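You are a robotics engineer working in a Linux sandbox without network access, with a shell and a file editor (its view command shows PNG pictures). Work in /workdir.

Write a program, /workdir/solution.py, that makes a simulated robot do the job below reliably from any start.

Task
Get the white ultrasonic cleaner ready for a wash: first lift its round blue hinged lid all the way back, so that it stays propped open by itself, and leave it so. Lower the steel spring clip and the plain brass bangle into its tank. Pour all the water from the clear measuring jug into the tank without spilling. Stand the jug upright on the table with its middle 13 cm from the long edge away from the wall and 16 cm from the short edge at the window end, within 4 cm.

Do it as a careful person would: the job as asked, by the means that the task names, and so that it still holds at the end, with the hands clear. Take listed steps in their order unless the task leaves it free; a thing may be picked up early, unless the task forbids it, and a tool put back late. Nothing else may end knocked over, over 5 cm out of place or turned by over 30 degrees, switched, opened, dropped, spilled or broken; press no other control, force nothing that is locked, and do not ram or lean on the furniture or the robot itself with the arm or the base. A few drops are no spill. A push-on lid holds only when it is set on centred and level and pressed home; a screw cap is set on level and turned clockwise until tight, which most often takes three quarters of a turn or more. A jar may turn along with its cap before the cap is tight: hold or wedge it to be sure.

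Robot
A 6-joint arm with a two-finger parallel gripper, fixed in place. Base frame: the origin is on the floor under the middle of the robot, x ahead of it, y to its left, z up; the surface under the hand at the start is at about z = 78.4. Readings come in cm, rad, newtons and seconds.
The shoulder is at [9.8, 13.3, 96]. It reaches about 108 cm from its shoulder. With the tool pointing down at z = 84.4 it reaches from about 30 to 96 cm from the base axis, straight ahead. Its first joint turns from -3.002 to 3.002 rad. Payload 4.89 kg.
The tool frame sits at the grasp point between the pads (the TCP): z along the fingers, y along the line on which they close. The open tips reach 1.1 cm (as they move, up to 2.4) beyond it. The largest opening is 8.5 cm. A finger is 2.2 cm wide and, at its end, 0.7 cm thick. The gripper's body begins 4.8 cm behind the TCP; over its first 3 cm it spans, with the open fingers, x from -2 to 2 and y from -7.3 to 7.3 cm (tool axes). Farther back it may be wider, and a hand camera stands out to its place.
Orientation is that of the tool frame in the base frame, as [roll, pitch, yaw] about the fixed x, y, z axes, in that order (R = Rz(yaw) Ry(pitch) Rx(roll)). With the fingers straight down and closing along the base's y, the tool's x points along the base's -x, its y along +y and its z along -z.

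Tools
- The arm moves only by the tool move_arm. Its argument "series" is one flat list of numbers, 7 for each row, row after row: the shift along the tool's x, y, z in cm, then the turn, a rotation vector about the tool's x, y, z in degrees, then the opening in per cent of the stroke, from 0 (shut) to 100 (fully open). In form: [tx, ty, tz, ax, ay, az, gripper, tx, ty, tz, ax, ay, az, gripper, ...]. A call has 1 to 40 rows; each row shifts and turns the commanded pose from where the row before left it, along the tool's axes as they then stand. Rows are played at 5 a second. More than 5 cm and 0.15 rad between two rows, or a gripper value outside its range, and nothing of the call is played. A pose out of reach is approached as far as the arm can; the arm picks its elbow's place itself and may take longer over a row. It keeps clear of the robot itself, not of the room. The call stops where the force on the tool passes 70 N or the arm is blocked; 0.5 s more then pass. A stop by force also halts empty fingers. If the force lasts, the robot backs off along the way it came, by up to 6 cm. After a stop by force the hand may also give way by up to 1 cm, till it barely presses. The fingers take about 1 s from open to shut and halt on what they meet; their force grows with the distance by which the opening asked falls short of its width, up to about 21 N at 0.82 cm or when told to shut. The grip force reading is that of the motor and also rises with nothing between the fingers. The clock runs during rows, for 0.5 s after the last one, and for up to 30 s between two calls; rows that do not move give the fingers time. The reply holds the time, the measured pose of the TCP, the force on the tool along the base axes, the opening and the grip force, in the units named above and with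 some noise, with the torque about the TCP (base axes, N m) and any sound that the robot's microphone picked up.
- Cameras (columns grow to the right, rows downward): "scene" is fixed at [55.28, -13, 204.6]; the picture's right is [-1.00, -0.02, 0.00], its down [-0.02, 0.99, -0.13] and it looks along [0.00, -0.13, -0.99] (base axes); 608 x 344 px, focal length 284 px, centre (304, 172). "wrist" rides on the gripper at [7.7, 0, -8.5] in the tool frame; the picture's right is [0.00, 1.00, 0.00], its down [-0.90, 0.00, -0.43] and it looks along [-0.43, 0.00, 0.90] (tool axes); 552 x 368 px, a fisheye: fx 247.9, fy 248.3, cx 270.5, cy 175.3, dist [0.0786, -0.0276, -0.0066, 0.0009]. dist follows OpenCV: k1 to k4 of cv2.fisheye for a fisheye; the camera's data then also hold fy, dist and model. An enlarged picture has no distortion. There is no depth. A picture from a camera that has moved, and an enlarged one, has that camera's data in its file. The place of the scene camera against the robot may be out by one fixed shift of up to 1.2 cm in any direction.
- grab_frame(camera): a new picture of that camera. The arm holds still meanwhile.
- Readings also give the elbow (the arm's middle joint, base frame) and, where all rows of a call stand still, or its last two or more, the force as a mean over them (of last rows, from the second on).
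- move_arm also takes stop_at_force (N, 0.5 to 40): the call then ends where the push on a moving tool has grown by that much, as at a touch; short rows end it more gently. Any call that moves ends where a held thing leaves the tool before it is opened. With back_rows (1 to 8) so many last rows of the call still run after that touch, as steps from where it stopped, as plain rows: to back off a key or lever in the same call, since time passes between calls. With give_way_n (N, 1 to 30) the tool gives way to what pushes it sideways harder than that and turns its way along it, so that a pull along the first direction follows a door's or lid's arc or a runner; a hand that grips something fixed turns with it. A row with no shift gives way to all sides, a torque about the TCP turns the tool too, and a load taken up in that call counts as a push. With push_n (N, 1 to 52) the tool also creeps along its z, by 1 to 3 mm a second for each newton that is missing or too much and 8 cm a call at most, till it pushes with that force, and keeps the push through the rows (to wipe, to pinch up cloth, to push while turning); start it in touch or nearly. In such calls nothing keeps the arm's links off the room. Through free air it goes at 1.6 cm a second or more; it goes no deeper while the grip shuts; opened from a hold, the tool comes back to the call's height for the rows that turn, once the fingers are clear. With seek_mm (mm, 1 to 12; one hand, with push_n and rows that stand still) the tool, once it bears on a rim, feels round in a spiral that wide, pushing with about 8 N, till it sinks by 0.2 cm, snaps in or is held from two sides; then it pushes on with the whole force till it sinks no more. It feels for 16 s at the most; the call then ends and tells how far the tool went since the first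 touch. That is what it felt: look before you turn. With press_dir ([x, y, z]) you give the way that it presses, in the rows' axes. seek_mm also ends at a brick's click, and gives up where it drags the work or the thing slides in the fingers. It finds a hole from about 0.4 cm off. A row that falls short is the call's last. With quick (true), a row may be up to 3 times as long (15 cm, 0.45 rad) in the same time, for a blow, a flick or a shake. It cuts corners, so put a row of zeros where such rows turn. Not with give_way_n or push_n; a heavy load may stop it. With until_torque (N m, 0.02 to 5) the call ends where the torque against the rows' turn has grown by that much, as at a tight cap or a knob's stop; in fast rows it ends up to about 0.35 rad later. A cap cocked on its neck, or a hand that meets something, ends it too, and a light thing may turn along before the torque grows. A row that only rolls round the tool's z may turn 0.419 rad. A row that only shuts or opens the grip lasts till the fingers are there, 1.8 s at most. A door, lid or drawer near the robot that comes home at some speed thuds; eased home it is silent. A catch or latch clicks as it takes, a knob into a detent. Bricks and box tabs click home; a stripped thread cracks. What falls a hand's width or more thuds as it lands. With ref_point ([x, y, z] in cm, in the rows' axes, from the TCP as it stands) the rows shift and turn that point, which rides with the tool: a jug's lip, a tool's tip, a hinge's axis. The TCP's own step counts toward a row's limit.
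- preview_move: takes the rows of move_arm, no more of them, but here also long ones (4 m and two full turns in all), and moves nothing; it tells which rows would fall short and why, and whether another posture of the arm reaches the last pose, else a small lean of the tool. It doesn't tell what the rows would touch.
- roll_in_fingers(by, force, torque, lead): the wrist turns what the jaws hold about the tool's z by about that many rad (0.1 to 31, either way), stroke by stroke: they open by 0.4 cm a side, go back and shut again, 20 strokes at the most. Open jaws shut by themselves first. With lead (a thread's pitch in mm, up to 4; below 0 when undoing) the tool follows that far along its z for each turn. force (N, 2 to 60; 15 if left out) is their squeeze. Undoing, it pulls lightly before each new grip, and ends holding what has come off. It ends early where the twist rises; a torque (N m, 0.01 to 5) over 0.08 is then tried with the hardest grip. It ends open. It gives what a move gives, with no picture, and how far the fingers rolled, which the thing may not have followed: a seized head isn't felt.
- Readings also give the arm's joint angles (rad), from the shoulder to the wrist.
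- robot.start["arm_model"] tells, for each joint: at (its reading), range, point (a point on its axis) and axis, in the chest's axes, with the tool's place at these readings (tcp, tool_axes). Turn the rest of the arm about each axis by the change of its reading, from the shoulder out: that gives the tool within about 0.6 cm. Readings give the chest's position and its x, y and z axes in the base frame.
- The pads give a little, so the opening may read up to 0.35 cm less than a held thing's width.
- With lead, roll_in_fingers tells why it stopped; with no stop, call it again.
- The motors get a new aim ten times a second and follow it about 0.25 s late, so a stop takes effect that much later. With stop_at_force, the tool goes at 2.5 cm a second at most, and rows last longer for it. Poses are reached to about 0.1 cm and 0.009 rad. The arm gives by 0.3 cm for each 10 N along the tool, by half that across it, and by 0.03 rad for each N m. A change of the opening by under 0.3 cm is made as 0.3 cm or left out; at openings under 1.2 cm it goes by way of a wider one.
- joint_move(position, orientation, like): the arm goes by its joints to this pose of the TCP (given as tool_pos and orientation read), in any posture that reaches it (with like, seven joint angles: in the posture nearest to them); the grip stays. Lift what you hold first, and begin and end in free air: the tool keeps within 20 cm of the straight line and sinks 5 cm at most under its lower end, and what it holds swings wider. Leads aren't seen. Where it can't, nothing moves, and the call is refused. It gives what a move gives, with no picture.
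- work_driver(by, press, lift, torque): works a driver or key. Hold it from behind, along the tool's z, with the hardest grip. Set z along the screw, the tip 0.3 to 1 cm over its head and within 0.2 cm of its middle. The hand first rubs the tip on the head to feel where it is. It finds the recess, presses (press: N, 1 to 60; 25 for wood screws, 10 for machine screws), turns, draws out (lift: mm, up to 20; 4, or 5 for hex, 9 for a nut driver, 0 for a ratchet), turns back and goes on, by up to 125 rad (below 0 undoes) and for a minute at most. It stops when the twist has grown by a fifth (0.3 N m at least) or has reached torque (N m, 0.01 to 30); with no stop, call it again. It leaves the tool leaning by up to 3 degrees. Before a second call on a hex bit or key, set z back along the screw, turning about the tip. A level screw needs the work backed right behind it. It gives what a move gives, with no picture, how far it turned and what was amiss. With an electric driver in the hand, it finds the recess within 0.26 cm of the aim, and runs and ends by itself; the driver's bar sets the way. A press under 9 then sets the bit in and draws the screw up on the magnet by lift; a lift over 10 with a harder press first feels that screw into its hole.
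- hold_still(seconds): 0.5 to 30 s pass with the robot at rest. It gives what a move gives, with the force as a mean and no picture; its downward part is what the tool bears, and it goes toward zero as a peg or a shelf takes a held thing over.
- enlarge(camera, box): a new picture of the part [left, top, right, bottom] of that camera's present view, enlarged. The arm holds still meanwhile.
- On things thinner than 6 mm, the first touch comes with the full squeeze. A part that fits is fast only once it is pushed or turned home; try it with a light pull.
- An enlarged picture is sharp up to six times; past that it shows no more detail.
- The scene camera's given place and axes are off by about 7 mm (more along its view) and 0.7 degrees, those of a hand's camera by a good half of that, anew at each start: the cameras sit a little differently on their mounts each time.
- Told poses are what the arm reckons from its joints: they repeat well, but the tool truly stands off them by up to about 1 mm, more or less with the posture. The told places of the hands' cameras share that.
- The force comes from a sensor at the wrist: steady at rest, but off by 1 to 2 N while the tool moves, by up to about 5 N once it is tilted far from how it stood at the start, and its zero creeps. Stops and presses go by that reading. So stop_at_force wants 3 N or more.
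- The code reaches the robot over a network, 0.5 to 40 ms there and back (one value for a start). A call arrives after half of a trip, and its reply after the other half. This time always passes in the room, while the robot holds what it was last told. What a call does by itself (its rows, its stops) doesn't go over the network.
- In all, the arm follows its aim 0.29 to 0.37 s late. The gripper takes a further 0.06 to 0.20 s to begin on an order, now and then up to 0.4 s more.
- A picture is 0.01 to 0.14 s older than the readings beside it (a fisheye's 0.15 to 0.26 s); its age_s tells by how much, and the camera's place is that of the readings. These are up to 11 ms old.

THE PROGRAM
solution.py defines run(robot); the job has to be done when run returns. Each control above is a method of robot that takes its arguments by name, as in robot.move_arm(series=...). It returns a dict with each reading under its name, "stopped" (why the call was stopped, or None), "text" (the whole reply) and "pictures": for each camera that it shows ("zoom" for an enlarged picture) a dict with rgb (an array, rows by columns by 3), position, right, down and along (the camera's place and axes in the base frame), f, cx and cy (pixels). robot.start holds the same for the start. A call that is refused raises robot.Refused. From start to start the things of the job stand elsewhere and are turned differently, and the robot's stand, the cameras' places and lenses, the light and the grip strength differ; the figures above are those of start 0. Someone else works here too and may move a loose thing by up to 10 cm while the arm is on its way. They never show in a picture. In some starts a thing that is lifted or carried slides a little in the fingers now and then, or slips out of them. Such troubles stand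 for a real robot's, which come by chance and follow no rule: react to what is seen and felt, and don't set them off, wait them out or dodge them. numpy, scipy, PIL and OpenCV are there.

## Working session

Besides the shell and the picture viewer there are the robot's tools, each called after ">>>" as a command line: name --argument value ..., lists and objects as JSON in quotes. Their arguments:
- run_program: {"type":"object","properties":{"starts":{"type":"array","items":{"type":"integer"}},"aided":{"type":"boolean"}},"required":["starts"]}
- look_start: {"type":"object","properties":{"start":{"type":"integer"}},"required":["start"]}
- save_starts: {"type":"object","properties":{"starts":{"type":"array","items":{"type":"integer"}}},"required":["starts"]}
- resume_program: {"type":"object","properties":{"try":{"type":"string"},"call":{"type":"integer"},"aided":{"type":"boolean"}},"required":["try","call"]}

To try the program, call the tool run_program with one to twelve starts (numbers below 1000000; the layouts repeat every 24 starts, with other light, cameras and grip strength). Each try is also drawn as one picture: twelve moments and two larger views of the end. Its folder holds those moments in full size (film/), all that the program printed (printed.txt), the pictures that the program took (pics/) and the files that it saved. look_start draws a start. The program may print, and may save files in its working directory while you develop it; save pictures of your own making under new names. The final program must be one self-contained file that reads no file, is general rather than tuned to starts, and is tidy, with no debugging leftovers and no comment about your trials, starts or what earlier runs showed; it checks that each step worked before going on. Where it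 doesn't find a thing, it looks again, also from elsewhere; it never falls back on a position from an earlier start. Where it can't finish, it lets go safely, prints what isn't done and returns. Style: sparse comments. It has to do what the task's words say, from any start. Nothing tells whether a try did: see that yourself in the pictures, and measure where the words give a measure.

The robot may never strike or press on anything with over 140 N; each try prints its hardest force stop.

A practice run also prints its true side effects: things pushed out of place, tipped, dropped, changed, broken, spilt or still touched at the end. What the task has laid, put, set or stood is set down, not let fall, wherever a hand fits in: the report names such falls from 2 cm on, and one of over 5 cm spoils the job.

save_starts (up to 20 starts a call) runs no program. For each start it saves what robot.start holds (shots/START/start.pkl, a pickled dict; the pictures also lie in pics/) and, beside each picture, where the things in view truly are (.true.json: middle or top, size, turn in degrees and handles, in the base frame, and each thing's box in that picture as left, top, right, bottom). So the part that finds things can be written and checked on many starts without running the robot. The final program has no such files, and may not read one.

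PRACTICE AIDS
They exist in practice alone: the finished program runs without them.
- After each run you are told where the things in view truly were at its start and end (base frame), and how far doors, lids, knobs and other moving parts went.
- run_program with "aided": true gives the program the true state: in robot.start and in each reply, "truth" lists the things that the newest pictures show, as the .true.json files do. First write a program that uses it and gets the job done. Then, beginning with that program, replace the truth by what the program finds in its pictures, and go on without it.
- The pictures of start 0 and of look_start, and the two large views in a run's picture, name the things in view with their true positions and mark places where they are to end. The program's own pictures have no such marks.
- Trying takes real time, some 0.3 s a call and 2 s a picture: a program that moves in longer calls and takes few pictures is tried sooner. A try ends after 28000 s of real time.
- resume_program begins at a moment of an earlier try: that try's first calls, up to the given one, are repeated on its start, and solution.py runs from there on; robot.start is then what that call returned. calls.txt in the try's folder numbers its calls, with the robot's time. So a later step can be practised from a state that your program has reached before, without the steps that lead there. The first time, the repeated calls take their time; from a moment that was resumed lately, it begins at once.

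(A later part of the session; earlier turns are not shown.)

```bash
cd /workdir && cat src/d_hand.py
```

```text
# ---------------------------------------------------------------- the hand

class Hand:
    """Moves the arm along checked paths and takes the wrist camera's pictures."""

    def __init__(self, robot):
        self.robot = robot
        self.grip = 100.0
        self.correction = np.eye(4)
        self.obstacles = []
        self.fisheye = View(robot.start["pictures"]["wrist"], opening=robot.start["opening"])
        self.note(robot.start)

    def note(self, reply):
        self.pose = shift(*reply["tool_pos"])
        self.pose[:3, :3] = Rotation.from_euler("xyz", reply["orientation"]).as_matrix()
        self.opening, self.stopped = reply["opening"], reply["stopped"]
        return reply

    def follow(self, poses, step=4.5, turn=8.0, **options):
        """Goes through the poses in straight pieces; tells whether it got to the last."""
        path = [self.pose]
        for pose in poses:
            path += between(path[-1], pose, step, turn)
        rows = [[*place(inverse(a) @ b), *np.degrees(rotvec(a, b)), self.grip] for a, b in zip(path, path[1:])]
        for first in range(0, len(rows), 40):
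            self.note(self.robot.move_arm(series=np.ravel(rows[first:first + 40]).tolist(), **options))
            if self.stopped:
                return False
        miss = np.linalg.norm(place(self.pose) - place(poses[-1]))
        return miss < 1.0 and np.linalg.norm(rotvec(self.pose, poses[-1])) < 0.06

    def feel(self, pose, force=4.0):
        """Creeps toward the pose; tells whether something was met on the way."""
        self.follow([pose], step=0.4, stop_at_force=force)
        return bool(self.stopped)

    def set_grip(self, percent):
        self.grip = float(percent)
        self.note(self.robot.move_arm(series=[0.0] * 6 + [self.grip]))
        return self.opening

    def rest(self, seconds=0.5):
        return self.note(self.robot.hold_still(seconds=seconds))

    def clearance(self, poses, balls=HAND_BALLS):
        """The least room between the known obstacles and the balls as they ride on the poses."""
        centres = np.concatenate([apply(pose, balls[:, :3]) for pose in poses])
        radii = np.tile(balls[:, 3], len(poses))
        room = np.linalg.norm(centres[:, :2] - SHOULDER[:2], axis=1) - 11.0
        for pose, radius, height in self.obstacles:
            local = apply(inverse(pose), centres)
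            beside = np.hypot(local[:, 0], local[:, 1]) - radius
            over = np.maximum(local[:, 2] - height, -local[:, 2])
            room = np.minimum(room, np.hypot(np.maximum(beside, 0), np.maximum(over, 0)))
        return float((room - radii).min())

    def allows(self, poses, room=1.0):
        return slack(poses) > 0 and self.clearance(poses) > room

    def route(self, start, goal, height):
        """A path that crosses at the height or above, or None."""
        a, b = (at_height(pose, max(pose[2, 3], height)) for pose in (start, goal))
        high = [shift(*unit([*(SHOULDER - place(pose))[:2], 0]) * max(0, reach(pose) - 68))
                @ at_height(pose, max(pose[2, 3], TABLE + 36)) for pose in (a, b)]
        for stops in ([a, b], [a, high[1], b], [a, high[0], b], [a, *high, b], [*high]):
            path = [start]
            for stop in stops + [goal]:
                path += sweep(path[-1], stop)
            room = min(1.5, self.clearance([start]) - 0.3, self.clearance([goal]) - 0.3)
            if slack(path[1:]) > min(0, slack([start]) - 0.02) > -1 and self.clearance(path) > room:
                return path[1:]
        return None

    def travel(self, goal, height=TABLE + 21):
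        path = self.route(self.pose, goal, height)
        return path is not None and self.follow(path, step=4.9, turn=8.5)

    def face(self, point, distance, yaw, lean=0.0):
        """Brings the camera to look at the point, as nearly from the given side as the arm can."""
        changes = itertools.product((0, 20, -20, 45, -45, 90, -90), (0, 8, -8, 16, -16, 25, 35))
        for turn, more in sorted(changes, key=lambda change: abs(change[0]) / 2 + abs(change[1])):
            pose = viewpoint(point, distance, yaw + turn, lean + more)
            pose = at_height(pose, max(pose[2, 3], TABLE + 16))
            if slack([pose]) > 0.05 and self.clearance([pose]) > 1.5 and self.route(self.pose, pose, TABLE + 21):
                return self.travel(pose)
        return False

    def glance(self):
        self.rest()
        return View(self.robot.grab_frame(camera="wrist")["pictures"]["wrist"], self.correction, self.opening)

    def enlarge(self, middle, half):
        middle = np.clip(middle, half, np.array(self.fisheye.image.shape[1::-1]) - half)
        box = [int(edge) for edge in (*(middle - half), *(middle + half))]
        return View(self.robot.enlarge(camera="wrist", box=box)["pictures"]["zoom"], self.correction, self.opening)

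    def look(self, point, radius):
        """An enlarged picture of what lies within the radius round the point."""
        self.rest()
        camera = self.pose @ CAMERA_MOUNT
        half = np.clip(self.fisheye.lens["f"] * np.arctan(radius / np.linalg.norm(point - place(camera))), 40, 170)
        return self.enlarge(self.fisheye.project(point, camera), half)

    def look_wide(self):
        """Two enlarged pictures that span the view ahead of the fingertips."""
        self.rest()
        return [self.enlarge([self.fisheye.lens["cx"] + side, 0], 115) for side in (-82, 82)]

    def look_from(self, sides, point, radius):
        """Enlarged pictures from those of the sides (distance, yaw, lean) that it gets to; yaw 0 is the robot's side."""
        return [self.look(point, radius) for distance, yaw, lean in sides
                if self.face(point, distance, outward(point) + 180 + yaw, lean)]


def sweep(a, b):
    """Like between, but it keeps off the robot's foot and rolls the way that the last joint allows."""
    qa, qb = joints_for(a), joints_for(b)
    if qa is None or qb is None:
        return [b]
    count = int(np.ceil(max(np.linalg.norm(place(b) - place(a)) / 3.5, np.abs(qb - qa).max() / 0.11,
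                            np.linalg.norm(rotvec(a, b)) / 0.11, 1)))
    path = []
    for part in np.arange(1, count) / count:
        pose = shift(*part * (place(b) - place(a))) @ a @ spin(np.degrees(rotvec(a, b)), part)
        axis = unit((1 - part) * a[:3, 2] + part * b[:3, 2])
        side = unit(np.cross(axis, pose[:3, 0]))
        pose[:3, :3] = np.column_stack([np.cross(side, axis), side, axis])
        short = min(reach(a), reach(b), 42.0) - reach(pose)
        pose = shift(*unit([*(place(pose) - SHOULDER)[:2], 0]) * max(short, 0)) @ pose
        q = joints_for(pose)
        path.append(pose if q is None else pose @ spin(Z, np.degrees((1 - part) * qa[5] + part * qb[5] - q[5])))
    return path + [b]


def viewpoint(point, distance, yaw, lean=0.0):
    """The tool pose from which the camera, turned toward the bearing yaw, looks at the point.

    With no lean the tool is upright; a lean swings the camera out toward that bearing.
    """
    camera = downward(*point, yaw) @ spin(Y, -lean - CAMERA_TILT) @ shift(z=-distance) @ spin(Z, 90)
    return camera @ inverse(CAMERA_MOUNT)
```

```bash
cd /workdir && cat src/e_task.py
```

```text
# ---------------------------------------------------------------- how things are held

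# jaws: the opening for taking it, in per cent; width: what the jaws read on it; in_tank: the TCP's place for setting it in.
Piece = namedtuple("Piece", "name sightings outline spread grasps jaws width in_tank")


def clip_grasps(clip, cleaner):
    clip = flat(*place(clip), yaw_of(clip))
    return [clip @ downward(1.6, 0, FINGERTIP, yaw) for yaw in (180, 0)]


def bangle_grasps(bangle, cleaner):
    bangle = flat(*place(bangle), yaw_of(cleaner))
    return [bangle @ spin(Z, angle) @ downward(BANGLE_RADIUS, 0, FINGERTIP, 90)
            for angle in (90, 60, 120, 30, 150, 0, 180, -30, -60)]


SPRING_CLIP = Piece("clip", clip_shapes, CLIP, [0.4, 0.4, 0.4, 0, 0, 3], clip_grasps, 55, (1.5, 2.7), (1.7, -0.5))
BANGLE = Piece("bangle", brass_rings, bangle_outline, [0.4, 0.4, 0.4, 4, 4, 0], bangle_grasps, 35, (0.5, 1.5), (0.6, 2.1))

JUG_BALLS = np.array([[0, 0, 5.6, 5.6], [0, 0, 11, 6.3], [-8.5, 0, 11, 2.5], [-8.5, 0, 7, 2.5], [6, 0, 13.5, 1.5]])
JUG_MIDDLE = np.array([-0.7, 0.0, JUG_HEIGHT / 2])
JUG_LIFT = 13.5


def tab_grasp(cleaner, angle):
    """The tool on the lid's tab; the tab rolls between the pads, so the tool turns less than the lid."""
    pinch = apply(cleaner @ hinged(angle), [-8.95, 0, 11.05])
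    return downward(*pinch, yaw_of(cleaner) + 180) @ spin(Y, angle / 4 - 40) @ shift(0.4, 0, -1.9)


def rim_grasp(angle, lean, side, depth=2.8):
    """The tool astride the jug's wall, in the jug's frame."""
    wall = spin(Z, angle) @ shift(JUG_RIM - 0.06 * depth, 0, JUG_HEIGHT - depth) @ spin(Y, 3.5)
    return wall @ spin(X, lean) @ downward(0, 0, 0, 90 * side)


def pouring(cleaner, heading, tilt):
    """The jug at this tilt; its lip comes down over the tank as its foot swings up."""
    back = np.interp(tilt, [0, 55], [5.0, 2.0])
    height = np.interp(tilt, [0, 30, 55, 75], [JUG_HEIGHT + JUG_LIFT, 22.5, 16.7, 13.5])
    lip = cleaner @ shift(-0.7) @ spin(Z, heading) @ shift(-back, 0, height)
    return lip @ spin(Y, tilt) @ shift(-JUG_LIP, 0, -JUG_HEIGHT)


def upright_path(stops, swing):
    """Upright poses through the stops, which turn by the swing once they are under way."""
    points = [place(stops[0])]
    for stop in stops[1:]:
        count = int(np.ceil(max(np.linalg.norm(place(stop) - points[-1]) / 3.0, 1)))
        points += list(np.linspace(points[-1], place(stop), count + 1)[1:])
    covered = np.r_[0, np.cumsum(np.linalg.norm(np.diff(points, axis=0)[:, :2], axis=1))]
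    parts = np.interp(covered, [min(10.0, covered[-1] / 3), covered[-1] + 1e-9], [0, 1])
    return [flat(*point, yaw_of(stops[0]) + swing * part) for point, part in zip(points, parts)]


# ---------------------------------------------------------------- the job

class Job:
    def __init__(self, robot):
        self.hand = Hand(robot)
        self.first_views = [View(robot.start["pictures"]["scene"]), self.hand.fisheye]
        self.cleaner = self.table = self.jug = None
        self.survey = []
        self.held_jug = None

    # ---- finding things

    def find_cleaner(self):
        hand, views = self.hand, self.first_views
        for side in (0, -40, 40, None):
            for disc in blue_discs(views, shift(50, 0, TABLE), 70, 0.4):
                if self.measure_cleaner(disc):
                    return
            if side is not None and hand.face(apply(spin(Z, side), [55, 0, TABLE]), 55, side + 180, -10):
                views = [hand.glance()]
        raise Failed("the cleaner's blue lid was not found")

    def measure_cleaner(self, near):
        """Takes the shut lid's place from several sides, which also shows how the camera sits."""
        hand = self.hand
        hand.set_grip(100)
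        views = hand.look_from([(40, 0, 0)], apply(near, [0, 0, LID_HEIGHT]), 14)
        cleaner, quality = spot_lid(views[0], near) if views else (None, 0)
        if quality < 0.55:
            return False
        sides = [(25, -80, 0), (27, 0, 15), (25, 80, 0), (32, 80, -15), (25, -160, 0)]
        views += hand.look_from(sides, apply(cleaner, [0, 0, LID_HEIGHT]), 12.5)
        cleaner, correction, quality = calibrate(views, cleaner)
        if quality < 0.72 or len(views) < 4:
            return False
        hand.correction = correction
        self.note_cleaner(cleaner, 0)
        return True

    def note_cleaner(self, cleaner, swing):
        self.cleaner = cleaner
        self.hand.obstacles = [(cleaner, LID_RADIUS, LID_HEIGHT), (cleaner @ shift(-7), 6.0, 6.0),
                               (cleaner @ hinged(swing) @ shift(-0.5, 0, LID_HEIGHT - 0.6), 8.2, 1.0)]

    def find_table(self):
        """The cleaner has its back to the wall; the window end is on the right of one who faces it."""
        corner, views = self.cleaner @ shift(-30, -30), []
        for _ in range(4):
            for turn, distance, lean in ((-35, 52, 5), (5, 44, 18), (35, 56, 0)):
                if self.hand.face(apply(corner, [8, -8, 0]), distance, yaw_of(corner) + 90 + turn, lean):
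                    views.append(self.hand.glance())
            if len(views) < 3:
                continue
            before, (corner, clearness) = corner, spot_corner(views, self.cleaner)
            if len(views) > 3 and clearness > 0.12 and apart(before, corner) < 1:
                self.table = corner
                return
        raise Failed("the table's corner was not found")

    def look_over_table(self, start):
        self.hand.set_grip(100)
        self.survey = []
        for along in np.arange(start, 125, 29):
            if self.hand.face(apply(self.table, [32, along, 0]), 47, yaw_of(self.table) + 90, -12):
                self.survey += self.hand.look_wide()

    def search(self, name, sightings, locate, near=None):
        """Looks for a thing where it was last seen, then wherever the table shows its like."""
        found = None if near is None else locate(near)
        for start in (None if near is None and self.survey else 4, 18, -4):
            if found is not None:
                break
            if start is not None:
                self.look_over_table(start)
            hits = [hit for view in self.survey for hit in sightings(view, ground_seen(view), 30)]
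            tried = []
            for _, pose in sorted(hits, key=lambda hit: -hit[0]):
                if found is None and len(tried) < 3 and all(apart(pose, other) > 5 for other in tried):
                    tried.append(pose)
                    found = locate(pose)
        if found is None:
            raise Failed(f"the {name} was not found")
        return found

    def locate_piece(self, piece, near):
        self.hand.set_grip(100)
        views = self.hand.look_from([(34, -35, -5), (34, 35, -5)], place(near), 14)
        hits = [piece.sightings(view, flat(*place(near)[:2], TABLE + 0.3, 0), 18, 0.1)[0] for view in views]
        if len(hits) < 2 or min(score for score, _ in hits) < 0.5:
            return None
        middle = meeting([place(view.pose) for view in views], [place(pose) for _, pose in hits])
        pose, quality = settle(views, piece.outline, flat(*middle, yaw_of(hits[0][1])), piece.spread)
        return pose if quality > 0.45 and -1 < pose[2, 3] - TABLE < 13 else None

    def locate_jug(self, near):
        self.hand.set_grip(100)
        for _ in range(2):
            views = self.hand.look_from([(36, 0, -10), (36, -45, 10), (36, 45, 10)], apply(near, [0, 0, 9]), 14)
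            if len(views) < 2:
                return None
            jug, quality = spot_jug(views, near)
            if quality > 0.5 and apart(jug, near) < 6:
                self.jug_views = views
                return jug
            near = jug
        return None

    def find_jug(self):
        self.jug = self.search("jug", lambda view, *area: jug_shapes([view], *area), self.locate_jug, self.jug)

    def check_tank(self, view):
        """Follows the open cleaner if it has been shifted; tells whether the view shows its tank."""
        cleaner, quality = spot_tank(view, self.cleaner)
        if quality > 0.55 and apart(cleaner, self.cleaner) > (0 if quality > 0.8 else 1):
            self.note_cleaner(cleaner, LID_SWING)
        return quality > 0.55

    # ---- the lid

    def lid_is_open(self):
        hand, middle = self.hand, apply(self.cleaner, [2, 0, 15])
        hand.set_grip(100)
        for distance, lean in ((36, 15), (42, 8)):
            if hand.face(middle, distance, yaw_of(self.cleaner) + 180, lean):
                view = hand.look(middle, 15)
                if self.check_tank(view):
                    swing, clearness = lid_swing(view, self.cleaner)
                    if swing > LID_SWING - 9 and clearness > 0.35:
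                        return True
        return False

    def open_lid(self):
        hand = self.hand
        for _ in range(4):
            grasp = tab_grasp(self.cleaner, 0)
            hand.set_grip(55)
            if hand.travel(grasp @ shift(z=-6)) and self.lid_in_place() and not hand.feel(grasp, 5):
                if 2.7 < hand.set_grip(0) < 3.6:
                    hand.follow([tab_grasp(self.cleaner, angle) for angle in [*range(3, 97, 3), 98, 99.5, 101, LID_SWING]])
                    self.note_cleaner(self.cleaner, LID_SWING)
                hand.set_grip(55)
            hand.follow([hand.pose @ shift(z=-6)])
            if self.lid_is_open():
                return
            if not self.measure_cleaner(self.cleaner):
                break
        raise Failed("the lid does not stand open")

    def lid_in_place(self):
        view = self.hand.look(apply(self.cleaner, [-3, 0, LID_HEIGHT]), 9)
        pose, quality = settle([view], LID, self.cleaner, [0.3, 0.3, 0, 0, 0, 1])
        return quality > 0.35 and apart(pose, self.cleaner) < 0.6

    # ---- the clip and the bangle

    def put_in(self, piece):
        lying = None
        for _ in range(6):
            lying = self.search(piece.name, piece.sightings, lambda near: self.locate_piece(piece, near), lying)
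            if apart(lying, self.cleaner) < TANK_RADIUS:
                return
            if self.take(piece, lying):
                lowered = self.lower_in(piece)
                lying = at_height(self.hand.pose, TABLE)
                if self.hand.opening > piece.width[0] and not lowered:
                    self.let_go()
                elif self.tank_holds(piece):
                    if not lowered:
                        print(f"The {piece.name} slipped from the fingers into the tank.")
                    return
        raise Failed(f"the {piece.name} could not be brought into the tank")

    def take(self, piece, lying):
        hand = self.hand
        grasp = next((pose for pose in piece.grasps(lying, self.cleaner) if hand.allows([pose, shift(z=12) @ pose])), None)
        if grasp is None:
            raise Failed(f"the {piece.name} lies out of reach")
        hand.set_grip(piece.jaws)
        if not (hand.travel(shift(z=12) @ grasp) and hand.follow([shift(z=4) @ grasp])):
            return False
        score, seen = piece.sightings(hand.look(place(lying), 6), lying, 7, 0.08)[0]
        if score < 0.4 or apart(seen, lying) > 0.6:
            return False
        hand.follow([shift(z=1.5) @ grasp])
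        hand.feel(shift(z=-1.2) @ grasp)
        if hand.pose[2, 3] < grasp[2, 3] + 0.6 and piece.width[0] < hand.set_grip(0) < piece.width[1]:
            if hand.follow([shift(z=3) @ hand.pose], step=1.5) and hand.opening > piece.width[0]:
                return True
        hand.set_grip(piece.jaws)
        hand.follow([shift(z=6) @ hand.pose])
        return False

    def lower_in(self, piece):
        """Carries the held piece round the open lid and sets it on the tank's floor."""
        hand = self.hand

        def over_tank(height):
            return self.cleaner @ downward(*piece.in_tank, height, 180)

        ahead, aside, _ = place(inverse(self.cleaner) @ hand.pose)
        stops = [self.cleaner @ downward(-1, np.clip(aside, -20, 20), 17, 180)] * bool(ahead > -1) + [over_tank(17)]
        if not all(hand.travel(stop, TABLE + 17) for stop in stops):
            return False
        if not self.check_tank(hand.look(apply(self.cleaner, [0, 0, TANK_RIM]), 10)):
            return False
        if not hand.follow([over_tank(17), over_tank(13)]):
            return False
        hand.feel(over_tank(TANK_FLOOR + FINGERTIP - 0.6))
        lowered = hand.opening > piece.width[0] and hand.pose[2, 3] < TABLE + TANK_RIM
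        if lowered:
            hand.follow([shift(z=0.15) @ hand.pose])
            hand.set_grip((hand.opening + 1.2) / 0.085)
        hand.follow([over_tank(17)], step=2.5)
        return lowered

    def tank_holds(self, piece):
        hand, mouth = self.hand, apply(self.cleaner, [0, 0, 8])
        hand.follow([at_height(hand.pose, max(hand.pose[2, 3], TABLE + 17))])
        hand.set_grip(100)
        for lean in (-10, -22):
            if hand.face(mouth, 30, yaw_of(self.cleaner) + 180, lean):
                view = hand.look(mouth, 9)
                self.check_tank(view)
                score, pose = piece.sightings(view, self.cleaner @ shift(z=TANK_FLOOR + 0.3), 8, 0.08)[0]
                if score > 0.42 and apart(pose, self.cleaner) < TANK_RADIUS - 2:
                    return True
        return False

    # ---- the jug

    def jug_way(self, start, goal, grasp, via=()):
        """A path for the jug, up and across to over the goal, and the joints' slack on it."""
        stops = [start, at_height(start, TABLE + JUG_LIFT), *via, at_height(goal, TABLE + JUG_LIFT)]
        swing = wrap(yaw_of(goal) - yaw_of(start))
        for way in (swing, swing - np.sign(swing) * 360):
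            path = upright_path(stops, way)
            tools = [pose @ grasp for pose in path]
            room = slack(tools + [goal @ grasp])
            if room > 0 and min(self.hand.clearance(tools), self.hand.clearance(path, JUG_BALLS)) > 1:
                return path[1:], room
        return None, -1.0

    def plan_pour(self):
        """A grasp from which the jug can be poured as it stands, with the heading and the way there; or None."""
        best, plan = 0.15, None
        via = [self.cleaner @ shift(-8, np.clip(place(inverse(self.cleaner) @ self.jug)[1], -20, 20), JUG_LIFT)]
        for lean, heading in itertools.product((28, 20), (-90, -100)):
            grasp = rim_grasp(-90, lean, -1)
            path, room = self.jug_way(self.jug, pouring(self.cleaner, heading, 0), grasp, via)
            room = min(room, 0.3, slack([pouring(self.cleaner, heading, tilt) @ grasp for tilt in range(0, 111, 10)]))
            if room > best:
                best, plan = room, (grasp, heading, path)
        return plan

    def move_jug(self, goals):
        """Stands the jug at one of the goals, by the grasp that suits the arm best."""
        best, plan = -9.0, None
        angles, leans = (-130, -110, -90, -65, 65, 90, 110, 130), (0, -15, 15, -30, 30)
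        for angle, lean, side in itertools.product(angles, leans, (1, -1)):
            grasp = rim_grasp(angle, lean, side)
            if slack([self.jug @ grasp, shift(z=JUG_LIFT) @ self.jug @ grasp]) > 0:
                for rank, goal in enumerate(goals):
                    path, room = self.jug_way(self.jug, goal, grasp)
                    score = min(room, 0.4) - abs(lean) / 300 - abs(abs(angle) - 90) / 400 - rank / 20
                    if path and score > best:
                        best, plan = score, (grasp, path)
        if plan is None:
            raise Failed("the jug stands out of reach")
        if self.take_jug(plan[0]):
            self.carry_jug(plan[1])
            self.set_jug_down()

    def take_jug(self, grasp):
        hand, pose = self.hand, self.jug @ grasp
        hand.set_grip(55)
        if not hand.travel(shift(z=7) @ pose):
            return False
        view = hand.look(apply(self.jug, JUG_MIDDLE), 13)
        seen, quality = settle([view], jug_outline, self.jug, [0.4, 0.4, 0, 0, 0, 2])
        if quality < 0.42 or apart(seen, self.jug) > 0.8:
            return False
        if not hand.feel(pose) and 0.3 < hand.set_grip(0) < 1.5:
            self.held_jug = inverse(grasp)
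            if hand.follow([shift(z=2) @ pose], step=0.7) and hand.opening > 0.3:
                return True
        self.held_jug = None
        hand.set_grip(55)
        hand.follow([shift(z=8) @ pose], step=2.5)
        return False

    def watch_jug(self):
        """Sees how the jug now sits in the fingers, and gives its pose."""
        hand = self.hand
        if hand.opening < 0.2:
            self.held_jug = None
            raise Failed("the jug slipped out of the fingers")
        view = hand.look(apply(hand.pose @ self.held_jug, JUG_MIDDLE), 13)
        held, quality = track_jug(view, hand.pose, self.held_jug)
        if quality > 0.42:
            self.held_jug = held
        self.jug = hand.pose @ self.held_jug
        return self.jug

    def steer_jug(self, poses, **pace):
        """Takes the held jug through the poses, as far as the arm can; tells whether it got to the last."""
        tools = [pose @ inverse(self.held_jug) for pose in poses]
        tools = list(itertools.takewhile(lambda tool: slack([tool]) > -0.03, tools))
        arrived = bool(tools) and self.hand.follow(tools, **pace) and len(tools) == len(poses)
        self.watch_jug()
        return arrived

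    def carry_jug(self, path):
        for part in np.array_split(path, len(path) // 9 + 1):
            if not self.steer_jug(list(part), step=3.2, turn=6):
                raise Failed("the jug's way is barred")

    def set_jug_down(self):
        hand = self.hand
        spot = flat(*place(self.jug)[:2], TABLE, yaw_of(self.jug))
        self.steer_jug([shift(z=3) @ spot], step=2.5)
        hand.follow([shift(z=2.2) @ spot @ inverse(self.held_jug)], step=2.5, turn=3)
        if not hand.feel(shift(z=-4.5) @ hand.pose, 3.5):
            raise Failed("the jug found no footing")
        self.jug, self.held_jug = spot, None
        hand.set_grip(50)
        hand.follow([shift(z=8) @ hand.pose], step=2.5)

    def pour(self, heading):
        """Tips the held jug over the tank and rights it; tells whether it was tipped far enough to run dry."""
        def tipped(tilts):
            poses = [pouring(self.cleaner, heading, tilt) for tilt in tilts]
            return [pose for pose in poses if apply(pose @ inverse(self.held_jug), [0, 0, -25])[2] > TABLE + 18]

        self.check_tank(self.hand.look(apply(self.cleaner, [0, 0, TANK_RIM]), 12))
        for first, last, step in ((0, 30, 3), (30, 55, 2), (55, 72, 0.75), (72, 84, 0.75), (84, 96, 0.75), (96, 115, 2)):
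            poses = tipped(np.arange(first, last + 0.1, step))
            if not (poses and self.steer_jug(poses)):
                break
        steepest = np.degrees(np.arccos(self.jug[2, 2]))
        self.hand.rest(3)
        for tilts in np.array_split(np.linspace(steepest - 3, 0, 24), 2):
            self.steer_jug([pouring(self.cleaner, heading, tilt) for tilt in tilts])
        return steepest > 100

    def jug_spot(self, along, turn=0.0):
        """The jug at its distance from the long edge, spout toward the window."""
        return self.table @ flat(JUG_GOAL[0], along, 0, turn - 90) @ shift(*-JUG_MIDDLE[:2])

    def bring_jug_forward(self):
        start = flat(*place(self.jug)[:2], self.jug[2, 3], yaw_of(self.jug))
        for turn in (0, 30, -30, 60, -60):
            path, _ = self.jug_way(start, self.jug_spot(JUG_GOAL[1], turn), inverse(self.held_jug),
                                   [self.cleaner @ shift(-16, 6, JUG_LIFT)])
            if path:
                self.carry_jug(path)
                return self.set_jug_down()
        raise Failed("the jug can't be brought to the table's front")

    def empty_jug(self):
        self.find_jug()
        for _ in range(6):
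            plan, dry = self.plan_pour(), False
            if plan is None:
                self.move_jug([self.jug_spot(JUG_GOAL[1] + 14, turn) for turn in (0, -35, 35)])
            elif self.take_jug(plan[0]):
                self.carry_jug(plan[2])
                dry = self.pour(plan[1])
                self.bring_jug_forward()
            self.find_jug()
            if dry and water_tint(self.jug_views, self.jug) < 0.14:
                return
        raise Failed("the jug still holds water")

    def stand_jug(self):
        for tolerance in (1.8, 1.8, 2.5, 3.5):
            miss = np.linalg.norm(apply(inverse(self.table) @ self.jug, JUG_MIDDLE)[:2] - JUG_GOAL)
            if miss < tolerance:
                return
            turn = yaw_of(inverse(self.table) @ self.jug) + 90
            self.move_jug([self.jug_spot(JUG_GOAL[1], turn)])
            self.find_jug()
        raise Failed("the jug does not stand at its place")

    # ---- the end

    def check_lid(self):
        if not self.lid_is_open():
            raise Failed("the lid no longer stands open")

    def let_go(self):
        """Sets down what the fingers hold, on the free front of the table if it can, and draws back."""
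        hand = self.hand
        if self.held_jug is not None:
            try:
                self.bring_jug_forward()
            except Failed:
                pass
        elif hand.grip == 0 and hand.opening > 0.3 and self.table is not None:
            hand.travel(self.table @ downward(14, 38, 8, 180), TABLE + 17)
        if hand.grip == 0 and hand.opening > 0.3:
            hand.feel(shift(z=-25) @ hand.pose)
        hand.set_grip(max(hand.grip, 45))
        hand.follow([shift(z=8) @ hand.pose], step=2.5)


def run(robot):
    job = Job(robot)
    steps = [("opening the lid", [job.find_cleaner, job.find_table, job.open_lid]),
             ("lowering the clip into the tank", [lambda: job.put_in(SPRING_CLIP)]),
             ("lowering the bangle into the tank", [lambda: job.put_in(BANGLE)]),
             ("pouring the water", [job.empty_jug]),
             ("standing the jug at its place", [job.stand_jug]),
             ("seeing that the lid stays open", [job.check_lid])]
    for done, (_, actions) in enumerate(steps):
        try:
            for action in actions:
                action()
        except (Failed, robot.Refused) as trouble:
            job.let_go()
            print(f"Stopped: {trouble}. Not done: {', '.join(name for name, _ in steps[done:])}.")
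            return
    print("Done: the lid stands open, the clip, the bangle and the water are in the tank, and the jug is at its place.")
```

```bash
cd /workdir && cat dev/env.py dev/show.py src/spy.py; ls runs runs/017_start8 runs/017_start8/pics | head -150; ls shots | head -50
```

```text
import sys,json,pickle,time,os,glob; sys.path.insert(0,'/workdir/dev')
from data import *
for _f in ('a_geo','b_view','c_see','d_hand'):
    if os.path.exists(f'/workdir/src/{_f}.py'): exec(compile(open(f'/workdir/src/{_f}.py').read(),_f,'exec'))
RUNS=['010_start0']+[f'011_start{k}' for k in range(1,9)]+[f'013_start{k}' for k in (9,10,11,12,13,16,18,19,20,21,23,32)]
def shot(s):
    r=pickle.load(open(f'/workdir/shots/{s}/start.pkl','rb')); T={}
    for c in ('scene','wrist'):
        J=json.load(open(f'/workdir/shots/{s}/pics/000_{c}.true.json'))
        for t in (J if isinstance(J,list) else J['things']): T[t['name']]=t
    return r,T
def t_cleaner(T): return flat(*T['lid of the ultrasonic cleaner']['c0'][:2], TABLE, T['ultrasonic cleaner']['yaw'] + 90)
def t_clip(T): J=T['spring clip']; return flat(*J['centre'][:2], J['foot_top_z'][0], J['yaw'] + 90) @ shift(0.2, -0.4) @ spin(Z, -12)
def t_bangle(T): B=T['brass bangle']; return flat(*B['centre'], 0)
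def t_jug(T): J=T['water jug']; return flat(*J['centre'][:2], TABLE, J['yaw'] + 180) @ shift(1.4)
def t_table(T): J=T['work table']; return flat(*J['centre'][:2], TABLE, J['yaw'] + 90) @ shift(-42.5, -90)
CAL=pickle.load(open('/workdir/dev/cal.pkl','rb')) if os.path.exists('/workdir/dev/cal.pkl') else {}
def views(d,*tags,kind='zoom',cal=True):
    return [View(picture(d,m),CAL[d] if cal else np.eye(4),m['opening']) for t in tags for m in tagged(d,t,kind)]
def tru(d,tag): return tagged(d,tag)[-1]['truth']
def draw(v,*curves,s=1):
    im=np.clip(v.image,0,255).astype(np.uint8)
    if s!=1: im=cv2.resize(im,None,fx=s,fy=s,interpolation=cv2.INTER_CUBIC)
    cols=[(255,0,0),(0,200,0),(0,0,255),(255,255,0),(255,0,255),(0,255,255)]
    for i,P in enumerate(curves):
        for (u,w),ok in zip((v.project(P)+.5)*s-.5,v.shows(P)):
            if ok: cv2.circle(im,(int(round(u)),int(round(w))),1,cols[i%6],-1)
    return im
import sys; sys.path.insert(0,'/workdir/dev')
from data import *
d=sys.argv[1]; cols=int(sys.argv[2]); ims=[]
for t in sys.argv[3:]:
    for m in tagged(d,t): ims.append(picture(d,m,'wrist' if t=='' else None)['rgb'])
save(ims,cols=cols,width=1650)


import json as _json, sys as _sys, traceback as _tb
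_LOG = open('log.txt', 'w')
def _fmt(x):
    if isinstance(x, np.ndarray) and x.shape == (4, 4): return '<%.2f %.2f %.2f y%.1f t%.0f>' % (*x[:3, 3], yaw_of(x), np.degrees(np.arccos(np.clip(x[2, 2], -1, 1))))
    if isinstance(x, (float, np.floating)): return '%.2f' % x
    if isinstance(x, (tuple, list)): return '(' + ' '.join(_fmt(y) for y in x[:3]) + ')'
    return str(x)[:60]
def LOG(*a): _LOG.write(' '.join(x if isinstance(x, str) else _fmt(x) for x in a) + '\n'); _LOG.flush()
def _where():
    f = _sys._getframe(); names = []
    while f:
        if isinstance(f.f_locals.get('self'), Job) and not f.f_code.co_name.startswith(('<', '_')):
            p = f.f_locals.get('piece'); names.append(f.f_code.co_name + (':' + p.name if p else ''))
        f = f.f_back
    return names[0] if names else ''
def _traced(fn, name):
    def _w(*a, **k):
        r = fn(*a, **k); LOG('   ', name, '@' + _where(), r); return r
    return _w
for _n in 'spot_lid calibrate spot_tank lid_swing spot_corner spot_jug water_tint track_jug'.split(): globals()[_n] = _traced(globals()[_n], _n)
_settle = settle
def settle(*a, **k):
    r = _settle(*a, **k)
    if _sys._getframe(1).f_code.co_name in ('lid_in_place', 'locate_piece', 'take_jug'): LOG('    settle @' + _where(), r, 'moved', float(apart(r[0], a[2])))
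    return r
SPRING_CLIP = SPRING_CLIP._replace(sightings=_traced(clip_shapes, 'clip_shapes')); BANGLE = BANGLE._replace(sightings=_traced(brass_rings, 'brass_rings'))
for _n in 'measure_cleaner locate_piece locate_jug lid_is_open lid_in_place take lower_in tank_holds take_jug pour move_jug let_go'.split(): setattr(Job, _n, _traced(getattr(Job, _n), '=' + _n))
def _failing(fn, name):
    def _w(*a, **k):
        r = fn(*a, **k)
        if not r: LOG('!!', name, '@' + _where(), a[1], a[0].stopped)
        return r
    return _w
for _n in ('face', 'travel'): setattr(Hand, _n, _failing(getattr(Hand, _n), _n))
class Spy:
    def __init__(s, robot):
        s.r = robot; s.start = robot.start; s.Refused = robot.Refused; s.T = {}; s.n = 0; s.meta = []; s.last = {}; s.state = robot.start
        s.take(robot.start, 'start')
    def close(s): _json.dump(s.meta, open('meta.json', 'w'))
    def take(s, rep, name):
        if 'tool_pos' in rep: s.state = rep
        for t in rep.get('truth') or []:
            t = dict(t); old = s.T.get(t['name'])
            t['c0'] = old['c0'] if old else t['centre']; s.T[t['name']] = t
        pose = shift(*s.state['tool_pos']); pose[:3, :3] = Rotation.from_euler('xyz', s.state['orientation']).as_matrix()
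        tag = _where()
        line = '  [%d %s t%.1f %s op %.2f]' % (s.n, name + ':' + tag, s.state['t'], s.state['tool_pos'], s.state['opening'])
        if rep.get('stopped'): line += ' stopped: ' + rep['stopped']
        for k in rep:
            if 'joints allow' not in k and 'times;' not in k and k not in ('stopped','text','t','tool_pos','orientation','ft_force','torque','opening','grip_force','joint angles','elbow','chest position','chest axes','pictures','arm_model','truth','taken','mean force'): line += ' %s=%s' % (k, rep[k])
        for t in rep.get('truth') or []:
            if t['name'] in ('spring clip', 'brass bangle', 'water jug', 'lid of the ultrasonic cleaner', 'ultrasonic cleaner'):
                now = (t['centre'], t.get('yaw'), t.get('tilt'), t.get('now'))
                if s.last.get(t['name']) != now:
                    line += '\n        %s %s yaw %s tilt %s now %s | in tool %s' % (t['name'][:14], *now, np.round(apply(inverse(pose), t['centre']), 1)); s.last[t['name']] = now
        _LOG.write(line + '\n'); _LOG.flush()
        if rep.get('pictures'): s.meta.append(dict(n=s.n, tag=tag, kind=list(rep['pictures']), pose=pose.tolist(), opening=s.state['opening'], correction=_HAND[0].correction.tolist() if _HAND else None, truth={k: dict(v) for k, v in s.T.items()}))
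        s.n += 1
        return rep
    def __getattr__(s, name):
        return lambda **kw: s.take(getattr(s.r, name)(**kw), name)
_HAND = []; _init = Hand.__init__
def _hinit(self, robot): _init(self, robot); _HAND.append(self)
Hand.__init__ = _hinit
_run = run
def run(robot):
    spy = Spy(robot)
    try: _run(spy)
    finally: spy.close()
runs:
002_start1
004_start0
005_start0
006_start0
007_start0
008_start0
008_start7
008_start8
009_start0
010_start0
011_start1
011_start2
011_start3
011_start4
011_start5
011_start6
011_start7
011_start8
012_start4
013_start10
013_start11
013_start12
013_start13
013_start16
013_start18
013_start19
013_start20
013_start21
013_start23
013_start32
013_start9
014_start9
015_start9
016_start9
017_start14
017_start8

runs/017_start8:
calls.txt
film
film.png
log.txt
meta.json
pics
printed.txt
solution.py

runs/017_start8/pics:
000_scene.json
000_scene.png
000_wrist.json
000_wrist.png
005_zoom.json
005_zoom.png
009_zoom.json
009_zoom.png
012_zoom.json
012_zoom.png
016_zoom.json
016_zoom.png
019_zoom.json
019_zoom.png
023_zoom.json
023_zoom.png
027_wrist.json
027_wrist.png
030_wrist.json
030_wrist.png
034_wrist.json
034_wrist.png
038_wrist.json
038_wrist.png
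042_wrist.json
042_wrist.png
045_wrist.json
045_wrist.png
049_wrist.json
049_wrist.png
053_wrist.json
053_wrist.png
056_wrist.json
056_wrist.png
062_zoom.json
062_zoom.png
068_zoom.json
068_zoom.png
071_zoom.json
071_zoom.png
076_zoom.json
076_zoom.png
080_zoom.json
080_zoom.png
084_zoom.json
084_zoom.png
087_zoom.json
087_zoom.png
091_zoom.json
091_zoom.png
095_zoom.json
095_zoom.png
100_zoom.json
100_zoom.png
110_zoom.json
110_zoom.png
115_zoom.json
115_zoom.png
116_zoom.json
116_zoom.png
120_zoom.json
120_zoom.png
121_zoom.json
121_zoom.png
124_zoom.json
124_zoom.png
125_zoom.json
125_zoom.png
128_zoom.json
128_zoom.png
129_zoom.json
129_zoom.png
133_zoom.json
133_zoom.png
134_zoom.json
134_zoom.png
139_zoom.json
139_zoom.png
142_zoom.json
142_zoom.png
148_zoom.json
148_zoom.png
157_zoom.json
157_zoom.png
168_zoom.json
168_zoom.png
172_zoom.json
172_zoom.png
176_zoom.json
176_zoom.png
180_zoom.json
180_zoom.png
183_zoom.json
183_zoom.png
188_zoom.json
188_zoom.png
191_zoom.json
191_zoom.png
195_zoom.json
195_zoom.png
196_zoom.json
0
1
10
11
12
13
14
15
16
17
18
19
2
20
21
22
23
24
25
26
27
28
29
3
30
31
32
33
34
35
36
37
38
39
4
5
6
7
8
9
```

```bash
cd /workdir && grep -v "^  \[\|^        " runs/017_start8/log.txt | head -80; cat shots/8/pics/*scene*.true.json | head -120
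```

```text
    spot_lid @measure_cleaner (<63.13 -29.45 78.00 y-0.2 t0> 0.79)
    calibrate @measure_cleaner (<63.01 -29.04 78.00 y0.0 t0> <0.19 -0.10 0.13 y0.1 t0> 0.82)
    =measure_cleaner @find_cleaner True
    spot_corner @find_table (<41.17 -70.44 78.00 y0.8 t0> 0.25)
    spot_corner @find_table (<40.51 -69.00 78.00 y-1.5 t0> 0.27)
    spot_corner @find_table (<40.51 -69.00 78.00 y-1.5 t0> 0.28)
    settle @lid_in_place (<62.39 -29.08 78.00 y-0.0 t0> 0.58) moved 0.62
    =lid_in_place @open_lid False
    spot_tank @check_tank (<62.87 -29.02 78.00 y0.0 t0> 0.67)
    lid_swing @lid_is_open (0 0.82)
    spot_tank @check_tank (<62.95 -29.03 78.00 y0.0 t0> 0.69)
    lid_swing @lid_is_open (0 0.81)
    =lid_is_open @open_lid False
    spot_lid @measure_cleaner (<63.03 -29.03 78.00 y-0.1 t0> 0.80)
    calibrate @measure_cleaner (<63.00 -29.03 78.00 y-0.1 t0> <0.26 -0.10 0.12 y0.1 t0> 0.82)
    =measure_cleaner @open_lid True
    settle @lid_in_place (<62.40 -29.07 78.00 y-0.2 t0> 0.56) moved 0.60
    =lid_in_place @open_lid True
    spot_tank @check_tank (<62.84 -29.07 78.00 y-0.1 t0> 0.89)
    lid_swing @lid_is_open (102 0.58)
    =lid_is_open @open_lid True
    clip_shapes @search ((0.37 <70.01 -73.18 78.00 y-6.0 t0>) (0.32 <65.33 -80.14 78.00 y174.0 t0>))
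    clip_shapes @search ((0.35 <96.89 -74.50 78.00 y-150.0 t0>) (0.35 <69.89 -73.18 78.00 y-6.0 t0>))
    clip_shapes @search ((0.35 <48.94 -10.29 78.00 y-12.0 t0>) (0.32 <71.50 -19.05 78.00 y-90.0 t0>))
    clip_shapes @search ((0.32 <71.50 -19.05 78.00 y-90.0 t0>) (0.28 <71.02 -31.77 78.00 y-6.0 t0>))
    clip_shapes @search ((0.54 <75.40 21.32 78.00 y-6.0 t0>) (0.51 <66.88 9.92 78.00 y90.0 t0>))
    clip_shapes @search ((0.52 <75.40 21.32 78.00 y-6.0 t0>) (0.33 <69.76 17.96 78.00 y168.0 t0>))
    clip_shapes @search ((0.72 <75.51 20.81 78.00 y-12.0 t0>) (0.43 <66.75 10.37 78.00 y-90.0 t0>))
    clip_shapes @search ((0.72 <75.51 20.93 78.00 y-12.0 t0>) (0.37 <69.15 11.93 78.00 y-174.0 t0>))
    clip_shapes @search ((0.47 <51.53 64.12 78.00 y0.0 t0>) (0.40 <52.85 62.08 78.00 y90.0 t0>))
    clip_shapes @search ((0.40 <74.09 47.56 78.00 y0.0 t0>) (0.32 <72.53 51.28 78.00 y-90.0 t0>))
    clip_shapes @locate_piece:clip ((0.84 <75.71 20.91 78.30 y-12.0 t0>) (0.39 <69.71 18.01 78.30 y180.0 t0>))
    clip_shapes @locate_piece:clip ((0.76 <75.71 21.11 78.30 y-12.0 t0>) (0.35 <69.51 22.61 78.30 y180.0 t0>))
    settle @locate_piece:clip (<75.55 20.94 78.53 y-12.0 t0> 0.77) moved 0.03
    =locate_piece @search <75.55 20.94 78.53 y-12.0 t0>
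    clip_shapes @take:clip ((0.83 <75.73 20.99 78.53 y-12.0 t0>) (0.27 <71.05 21.33 78.53 y-180.0 t0>))
    =take @put_in:clip True
    spot_tank @check_tank (<63.04 -29.03 78.00 y-0.1 t0> 0.83)
    =lower_in @put_in:clip True
    spot_tank @check_tank (<62.97 -29.04 78.00 y-0.1 t0> 0.89)
    clip_shapes @tank_holds:clip ((0.72 <63.45 -29.68 82.70 y-0.1 t0>) (0.37 <59.77 -29.68 82.70 y179.9 t0>))
    =tank_holds @put_in:clip True
    brass_rings @search ((0.39 <44.93 -58.18 78.00 y0.0 t0>) (0.28 <45.17 -46.42 78.00 y0.0 t0>))
    brass_rings @search ((0.18 <65.09 -48.94 78.00 y0.0 t0>) (0.15 <70.73 -47.74 78.00 y0.0 t0>))
    brass_rings @search ((0.13 <72.70 -14.97 78.00 y0.0 t0>) (0.13 <72.10 -34.77 78.00 y0.0 t0>))
    brass_rings @search ((0.20 <66.22 -33.81 78.00 y0.0 t0>) (0.14 <72.58 -14.97 78.00 y0.0 t0>))
    brass_rings @search ((0.25 <64.24 21.56 78.00 y0.0 t0>) (0.16 <64.84 15.68 78.00 y0.0 t0>))
    brass_rings @search ((0.18 <67.36 16.88 78.00 y0.0 t0>) (0.14 <99.64 -15.16 78.00 y0.0 t0>))
    brass_rings @search ((0.21 <80.43 45.17 78.00 y0.0 t0>) (0.17 <64.23 28.97 78.00 y0.0 t0>))
    brass_rings @search ((0.14 <99.75 12.89 78.00 y0.0 t0>) (0.14 <80.43 45.17 78.00 y0.0 t0>))
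    brass_rings @search ((0.10 <84.53 52.36 78.00 y0.0 t0>) (0.09 <48.05 36.16 78.00 y0.0 t0>))
    brass_rings @search ((0.16 <95.69 69.64 78.00 y0.0 t0>) (0.15 <91.85 73.72 78.00 y0.0 t0>))
    brass_rings @locate_piece:bangle ((0.30 <53.03 -55.38 78.30 y0.0 t0>) (0.16 <61.03 -53.38 78.30 y0.0 t0>))
    brass_rings @locate_piece:bangle ((0.30 <57.03 -53.48 78.30 y0.0 t0>) (0.16 <57.03 -46.48 78.30 y0.0 t0>))
    =locate_piece @search None
    brass_rings @locate_piece:bangle ((0.33 <53.47 -59.82 78.30 y0.0 t0>) (0.25 <56.67 -47.82 78.30 y0.0 t0>))
    brass_rings @locate_piece:bangle ((0.41 <57.37 -56.72 78.30 y0.0 t0>) (0.30 <57.17 -44.02 78.30 y0.0 t0>))
    =locate_piece @search None
    brass_rings @locate_piece:bangle ((0.15 <66.14 23.86 78.30 y0.0 t0>) (0.15 <65.64 29.56 78.30 y0.0 t0>))
    brass_rings @locate_piece:bangle ((0.19 <66.14 15.36 78.30 y0.0 t0>) (0.18 <65.04 20.96 78.30 y0.0 t0>))
    =locate_piece @search None
    brass_rings @search ((0.36 <46.23 -57.81 78.00 y0.0 t0>) (0.23 <46.59 -46.29 78.00 y0.0 t0>))
    brass_rings @search ((0.23 <72.15 -22.41 78.00 y0.0 t0>) (0.21 <66.27 -23.13 78.00 y0.0 t0>))
    brass_rings @search ((0.10 <77.19 -18.81 78.00 y0.0 t0>) (0.09 <47.91 6.99 78.00 y0.0 t0>))
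    brass_rings @search ((0.30 <94.71 -32.25 78.00 y0.0 t0>) (0.13 <99.87 5.91 78.00 y0.0 t0>))
    brass_rings @search ((0.15 <65.12 15.05 78.00 y0.0 t0>) (0.15 <64.52 24.41 78.00 y0.0 t0>))
    brass_rings @search ((0.25 <67.28 15.89 78.00 y0.0 t0>) (0.12 <104.48 -4.99 78.00 y0.0 t0>))
    brass_rings @search ((0.19 <61.05 25.10 78.00 y0.0 t0>) (0.18 <59.25 30.62 78.00 y0.0 t0>))
    brass_rings @search ((0.13 <105.09 23.78 78.00 y0.0 t0>) (0.12 <99.81 26.90 78.00 y0.0 t0>))
    brass_rings @locate_piece:bangle ((0.30 <52.83 -55.51 78.30 y0.0 t0>) (0.24 <61.43 -66.11 78.30 y0.0 t0>))
    brass_rings @locate_piece:bangle ((0.31 <56.53 -53.71 78.30 y0.0 t0>) (0.19 <57.73 -46.01 78.30 y0.0 t0>))
    =locate_piece @search None
    brass_rings @locate_piece:bangle ((0.10 <95.91 -14.25 78.30 y0.0 t0>) (0.09 <92.31 -17.85 78.30 y0.0 t0>))
    brass_rings @locate_piece:bangle ((0.30 <102.41 -47.75 78.30 y0.0 t0>) (0.18 <101.71 -42.15 78.30 y0.0 t0>))
    =locate_piece @search None
!! travel @locate_piece:bangle <62.61 17.63 100.71 y159.5 t175> None
!! face @locate_piece:bangle [67.27643653 15.88670958 78.        ] None
    brass_rings @locate_piece:bangle ((0.19 <65.98 15.59 78.30 y0.0 t0>) (0.17 <64.98 21.39 78.30 y0.0 t0>))
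    =locate_piece @search None
    brass_rings @search ((0.45 <45.15 -55.75 78.00 y0.0 t0>) (0.31 <45.15 -44.11 78.00 y0.0 t0>))
{"time_s": 0.0, "things": [{"name": "lid of the ultrasonic cleaner", "centre": [62.9, -29.0, 89.0], "handles": [[54.1, -29.0, 89.0]], "moves": "turns", "axis": [0.0, 1.0, 0.0], "pivot": [71.1, -29.0, 89.1], "now": -0.0, "shut_open": [0.0, 102.0], "box": [226, 129, 277, 170]}, {"name": "ultrasonic cleaner", "centre": [61.6, -29.0, 83.3], "size": [15.2, 20.4, 10.7], "yaw": -90.0, "tilt": 0, "foot_top_z": [78.0, 88.7], "box": [226, 136, 285, 175]}, {"name": "brass bangle", "centre": [25.8, -17.4, 78.4], "size": [7.0, 6.7, 0.8], "yaw": 6.0, "tilt": 0, "foot_top_z": [78.0, 78.8], "box": [345, 154, 363, 171]}, {"name": "water jug", "centre": [72.1, -48.1, 85.2], "size": [17.3, 12.0, 14.5], "yaw": -151.0, "tilt": 0, "foot_top_z": [78.0, 92.5], "handles": [[65.1, -52.0, 86.0]], "box": [193, 89, 237, 131]}, {"name": "work table", "centre": [62.5, 20.0, 39.0], "size": [180.0, 85.0, 78.0], "yaw": -90.0, "tilt": 0, "foot_top_z": [0.0, 78.0], "box": [133, 41, 419, 344]}]}
```

```bash
cd /workdir && cat dev/data.py && python dev/show.py 017_start8 3 find_table
```

```text
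import json,glob,os,sys
import numpy as np, cv2
np.set_printoptions(precision=2,suppress=True,linewidth=200)
import functools
@functools.cache
def meta(d):
    M=json.load(open(f'/workdir/runs/{d}/meta.json')); ns=sorted({int(os.path.basename(f).split('_')[0]) for f in glob.glob(f'/workdir/runs/{d}/pics/*.png')})
    for m,n in zip(M,ns): m['n']=n
    return M[:len(ns)]
def picture(d,m,kind=None):
    f=f"/workdir/runs/{d}/pics/{m['n']:03d}_{kind or m['kind'][0]}"
    c=json.load(open(f+'.json')); c={k:(np.array(v) if isinstance(v,list) else v) for k,v in c.items()}
    c['rgb']=cv2.imread(f+'.png')[:,:,::-1].copy(); return c
def tagged(d,tag,kind=None): return [m for m in meta(d) if m['tag']==tag and (kind is None or m['kind'][0]==kind)]
def save(ims,f='/workdir/pics/a.png',cols=3,width=1500):
    ims=[np.clip(i,0,255).astype(np.uint8) for i in ims]; ims=[np.dstack([i]*3) if i.ndim==2 else i for i in ims]
    h=max(i.shape[0] for i in ims); w=max(i.shape[1] for i in ims); rows=(len(ims)+cols-1)//cols
    W=np.zeros((h*rows,w*cols,3),np.uint8)
    for k,i in enumerate(ims): W[h*(k//cols):h*(k//cols)+i.shape[0],w*(k%cols):w*(k%cols)+i.shape[1]]=i
    if W.shape[1]>width: W=cv2.resize(W,(width,W.shape[0]*width//W.shape[1]),interpolation=cv2.INTER_AREA)
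    cv2.imwrite(f,W[:,:,::-1])
```

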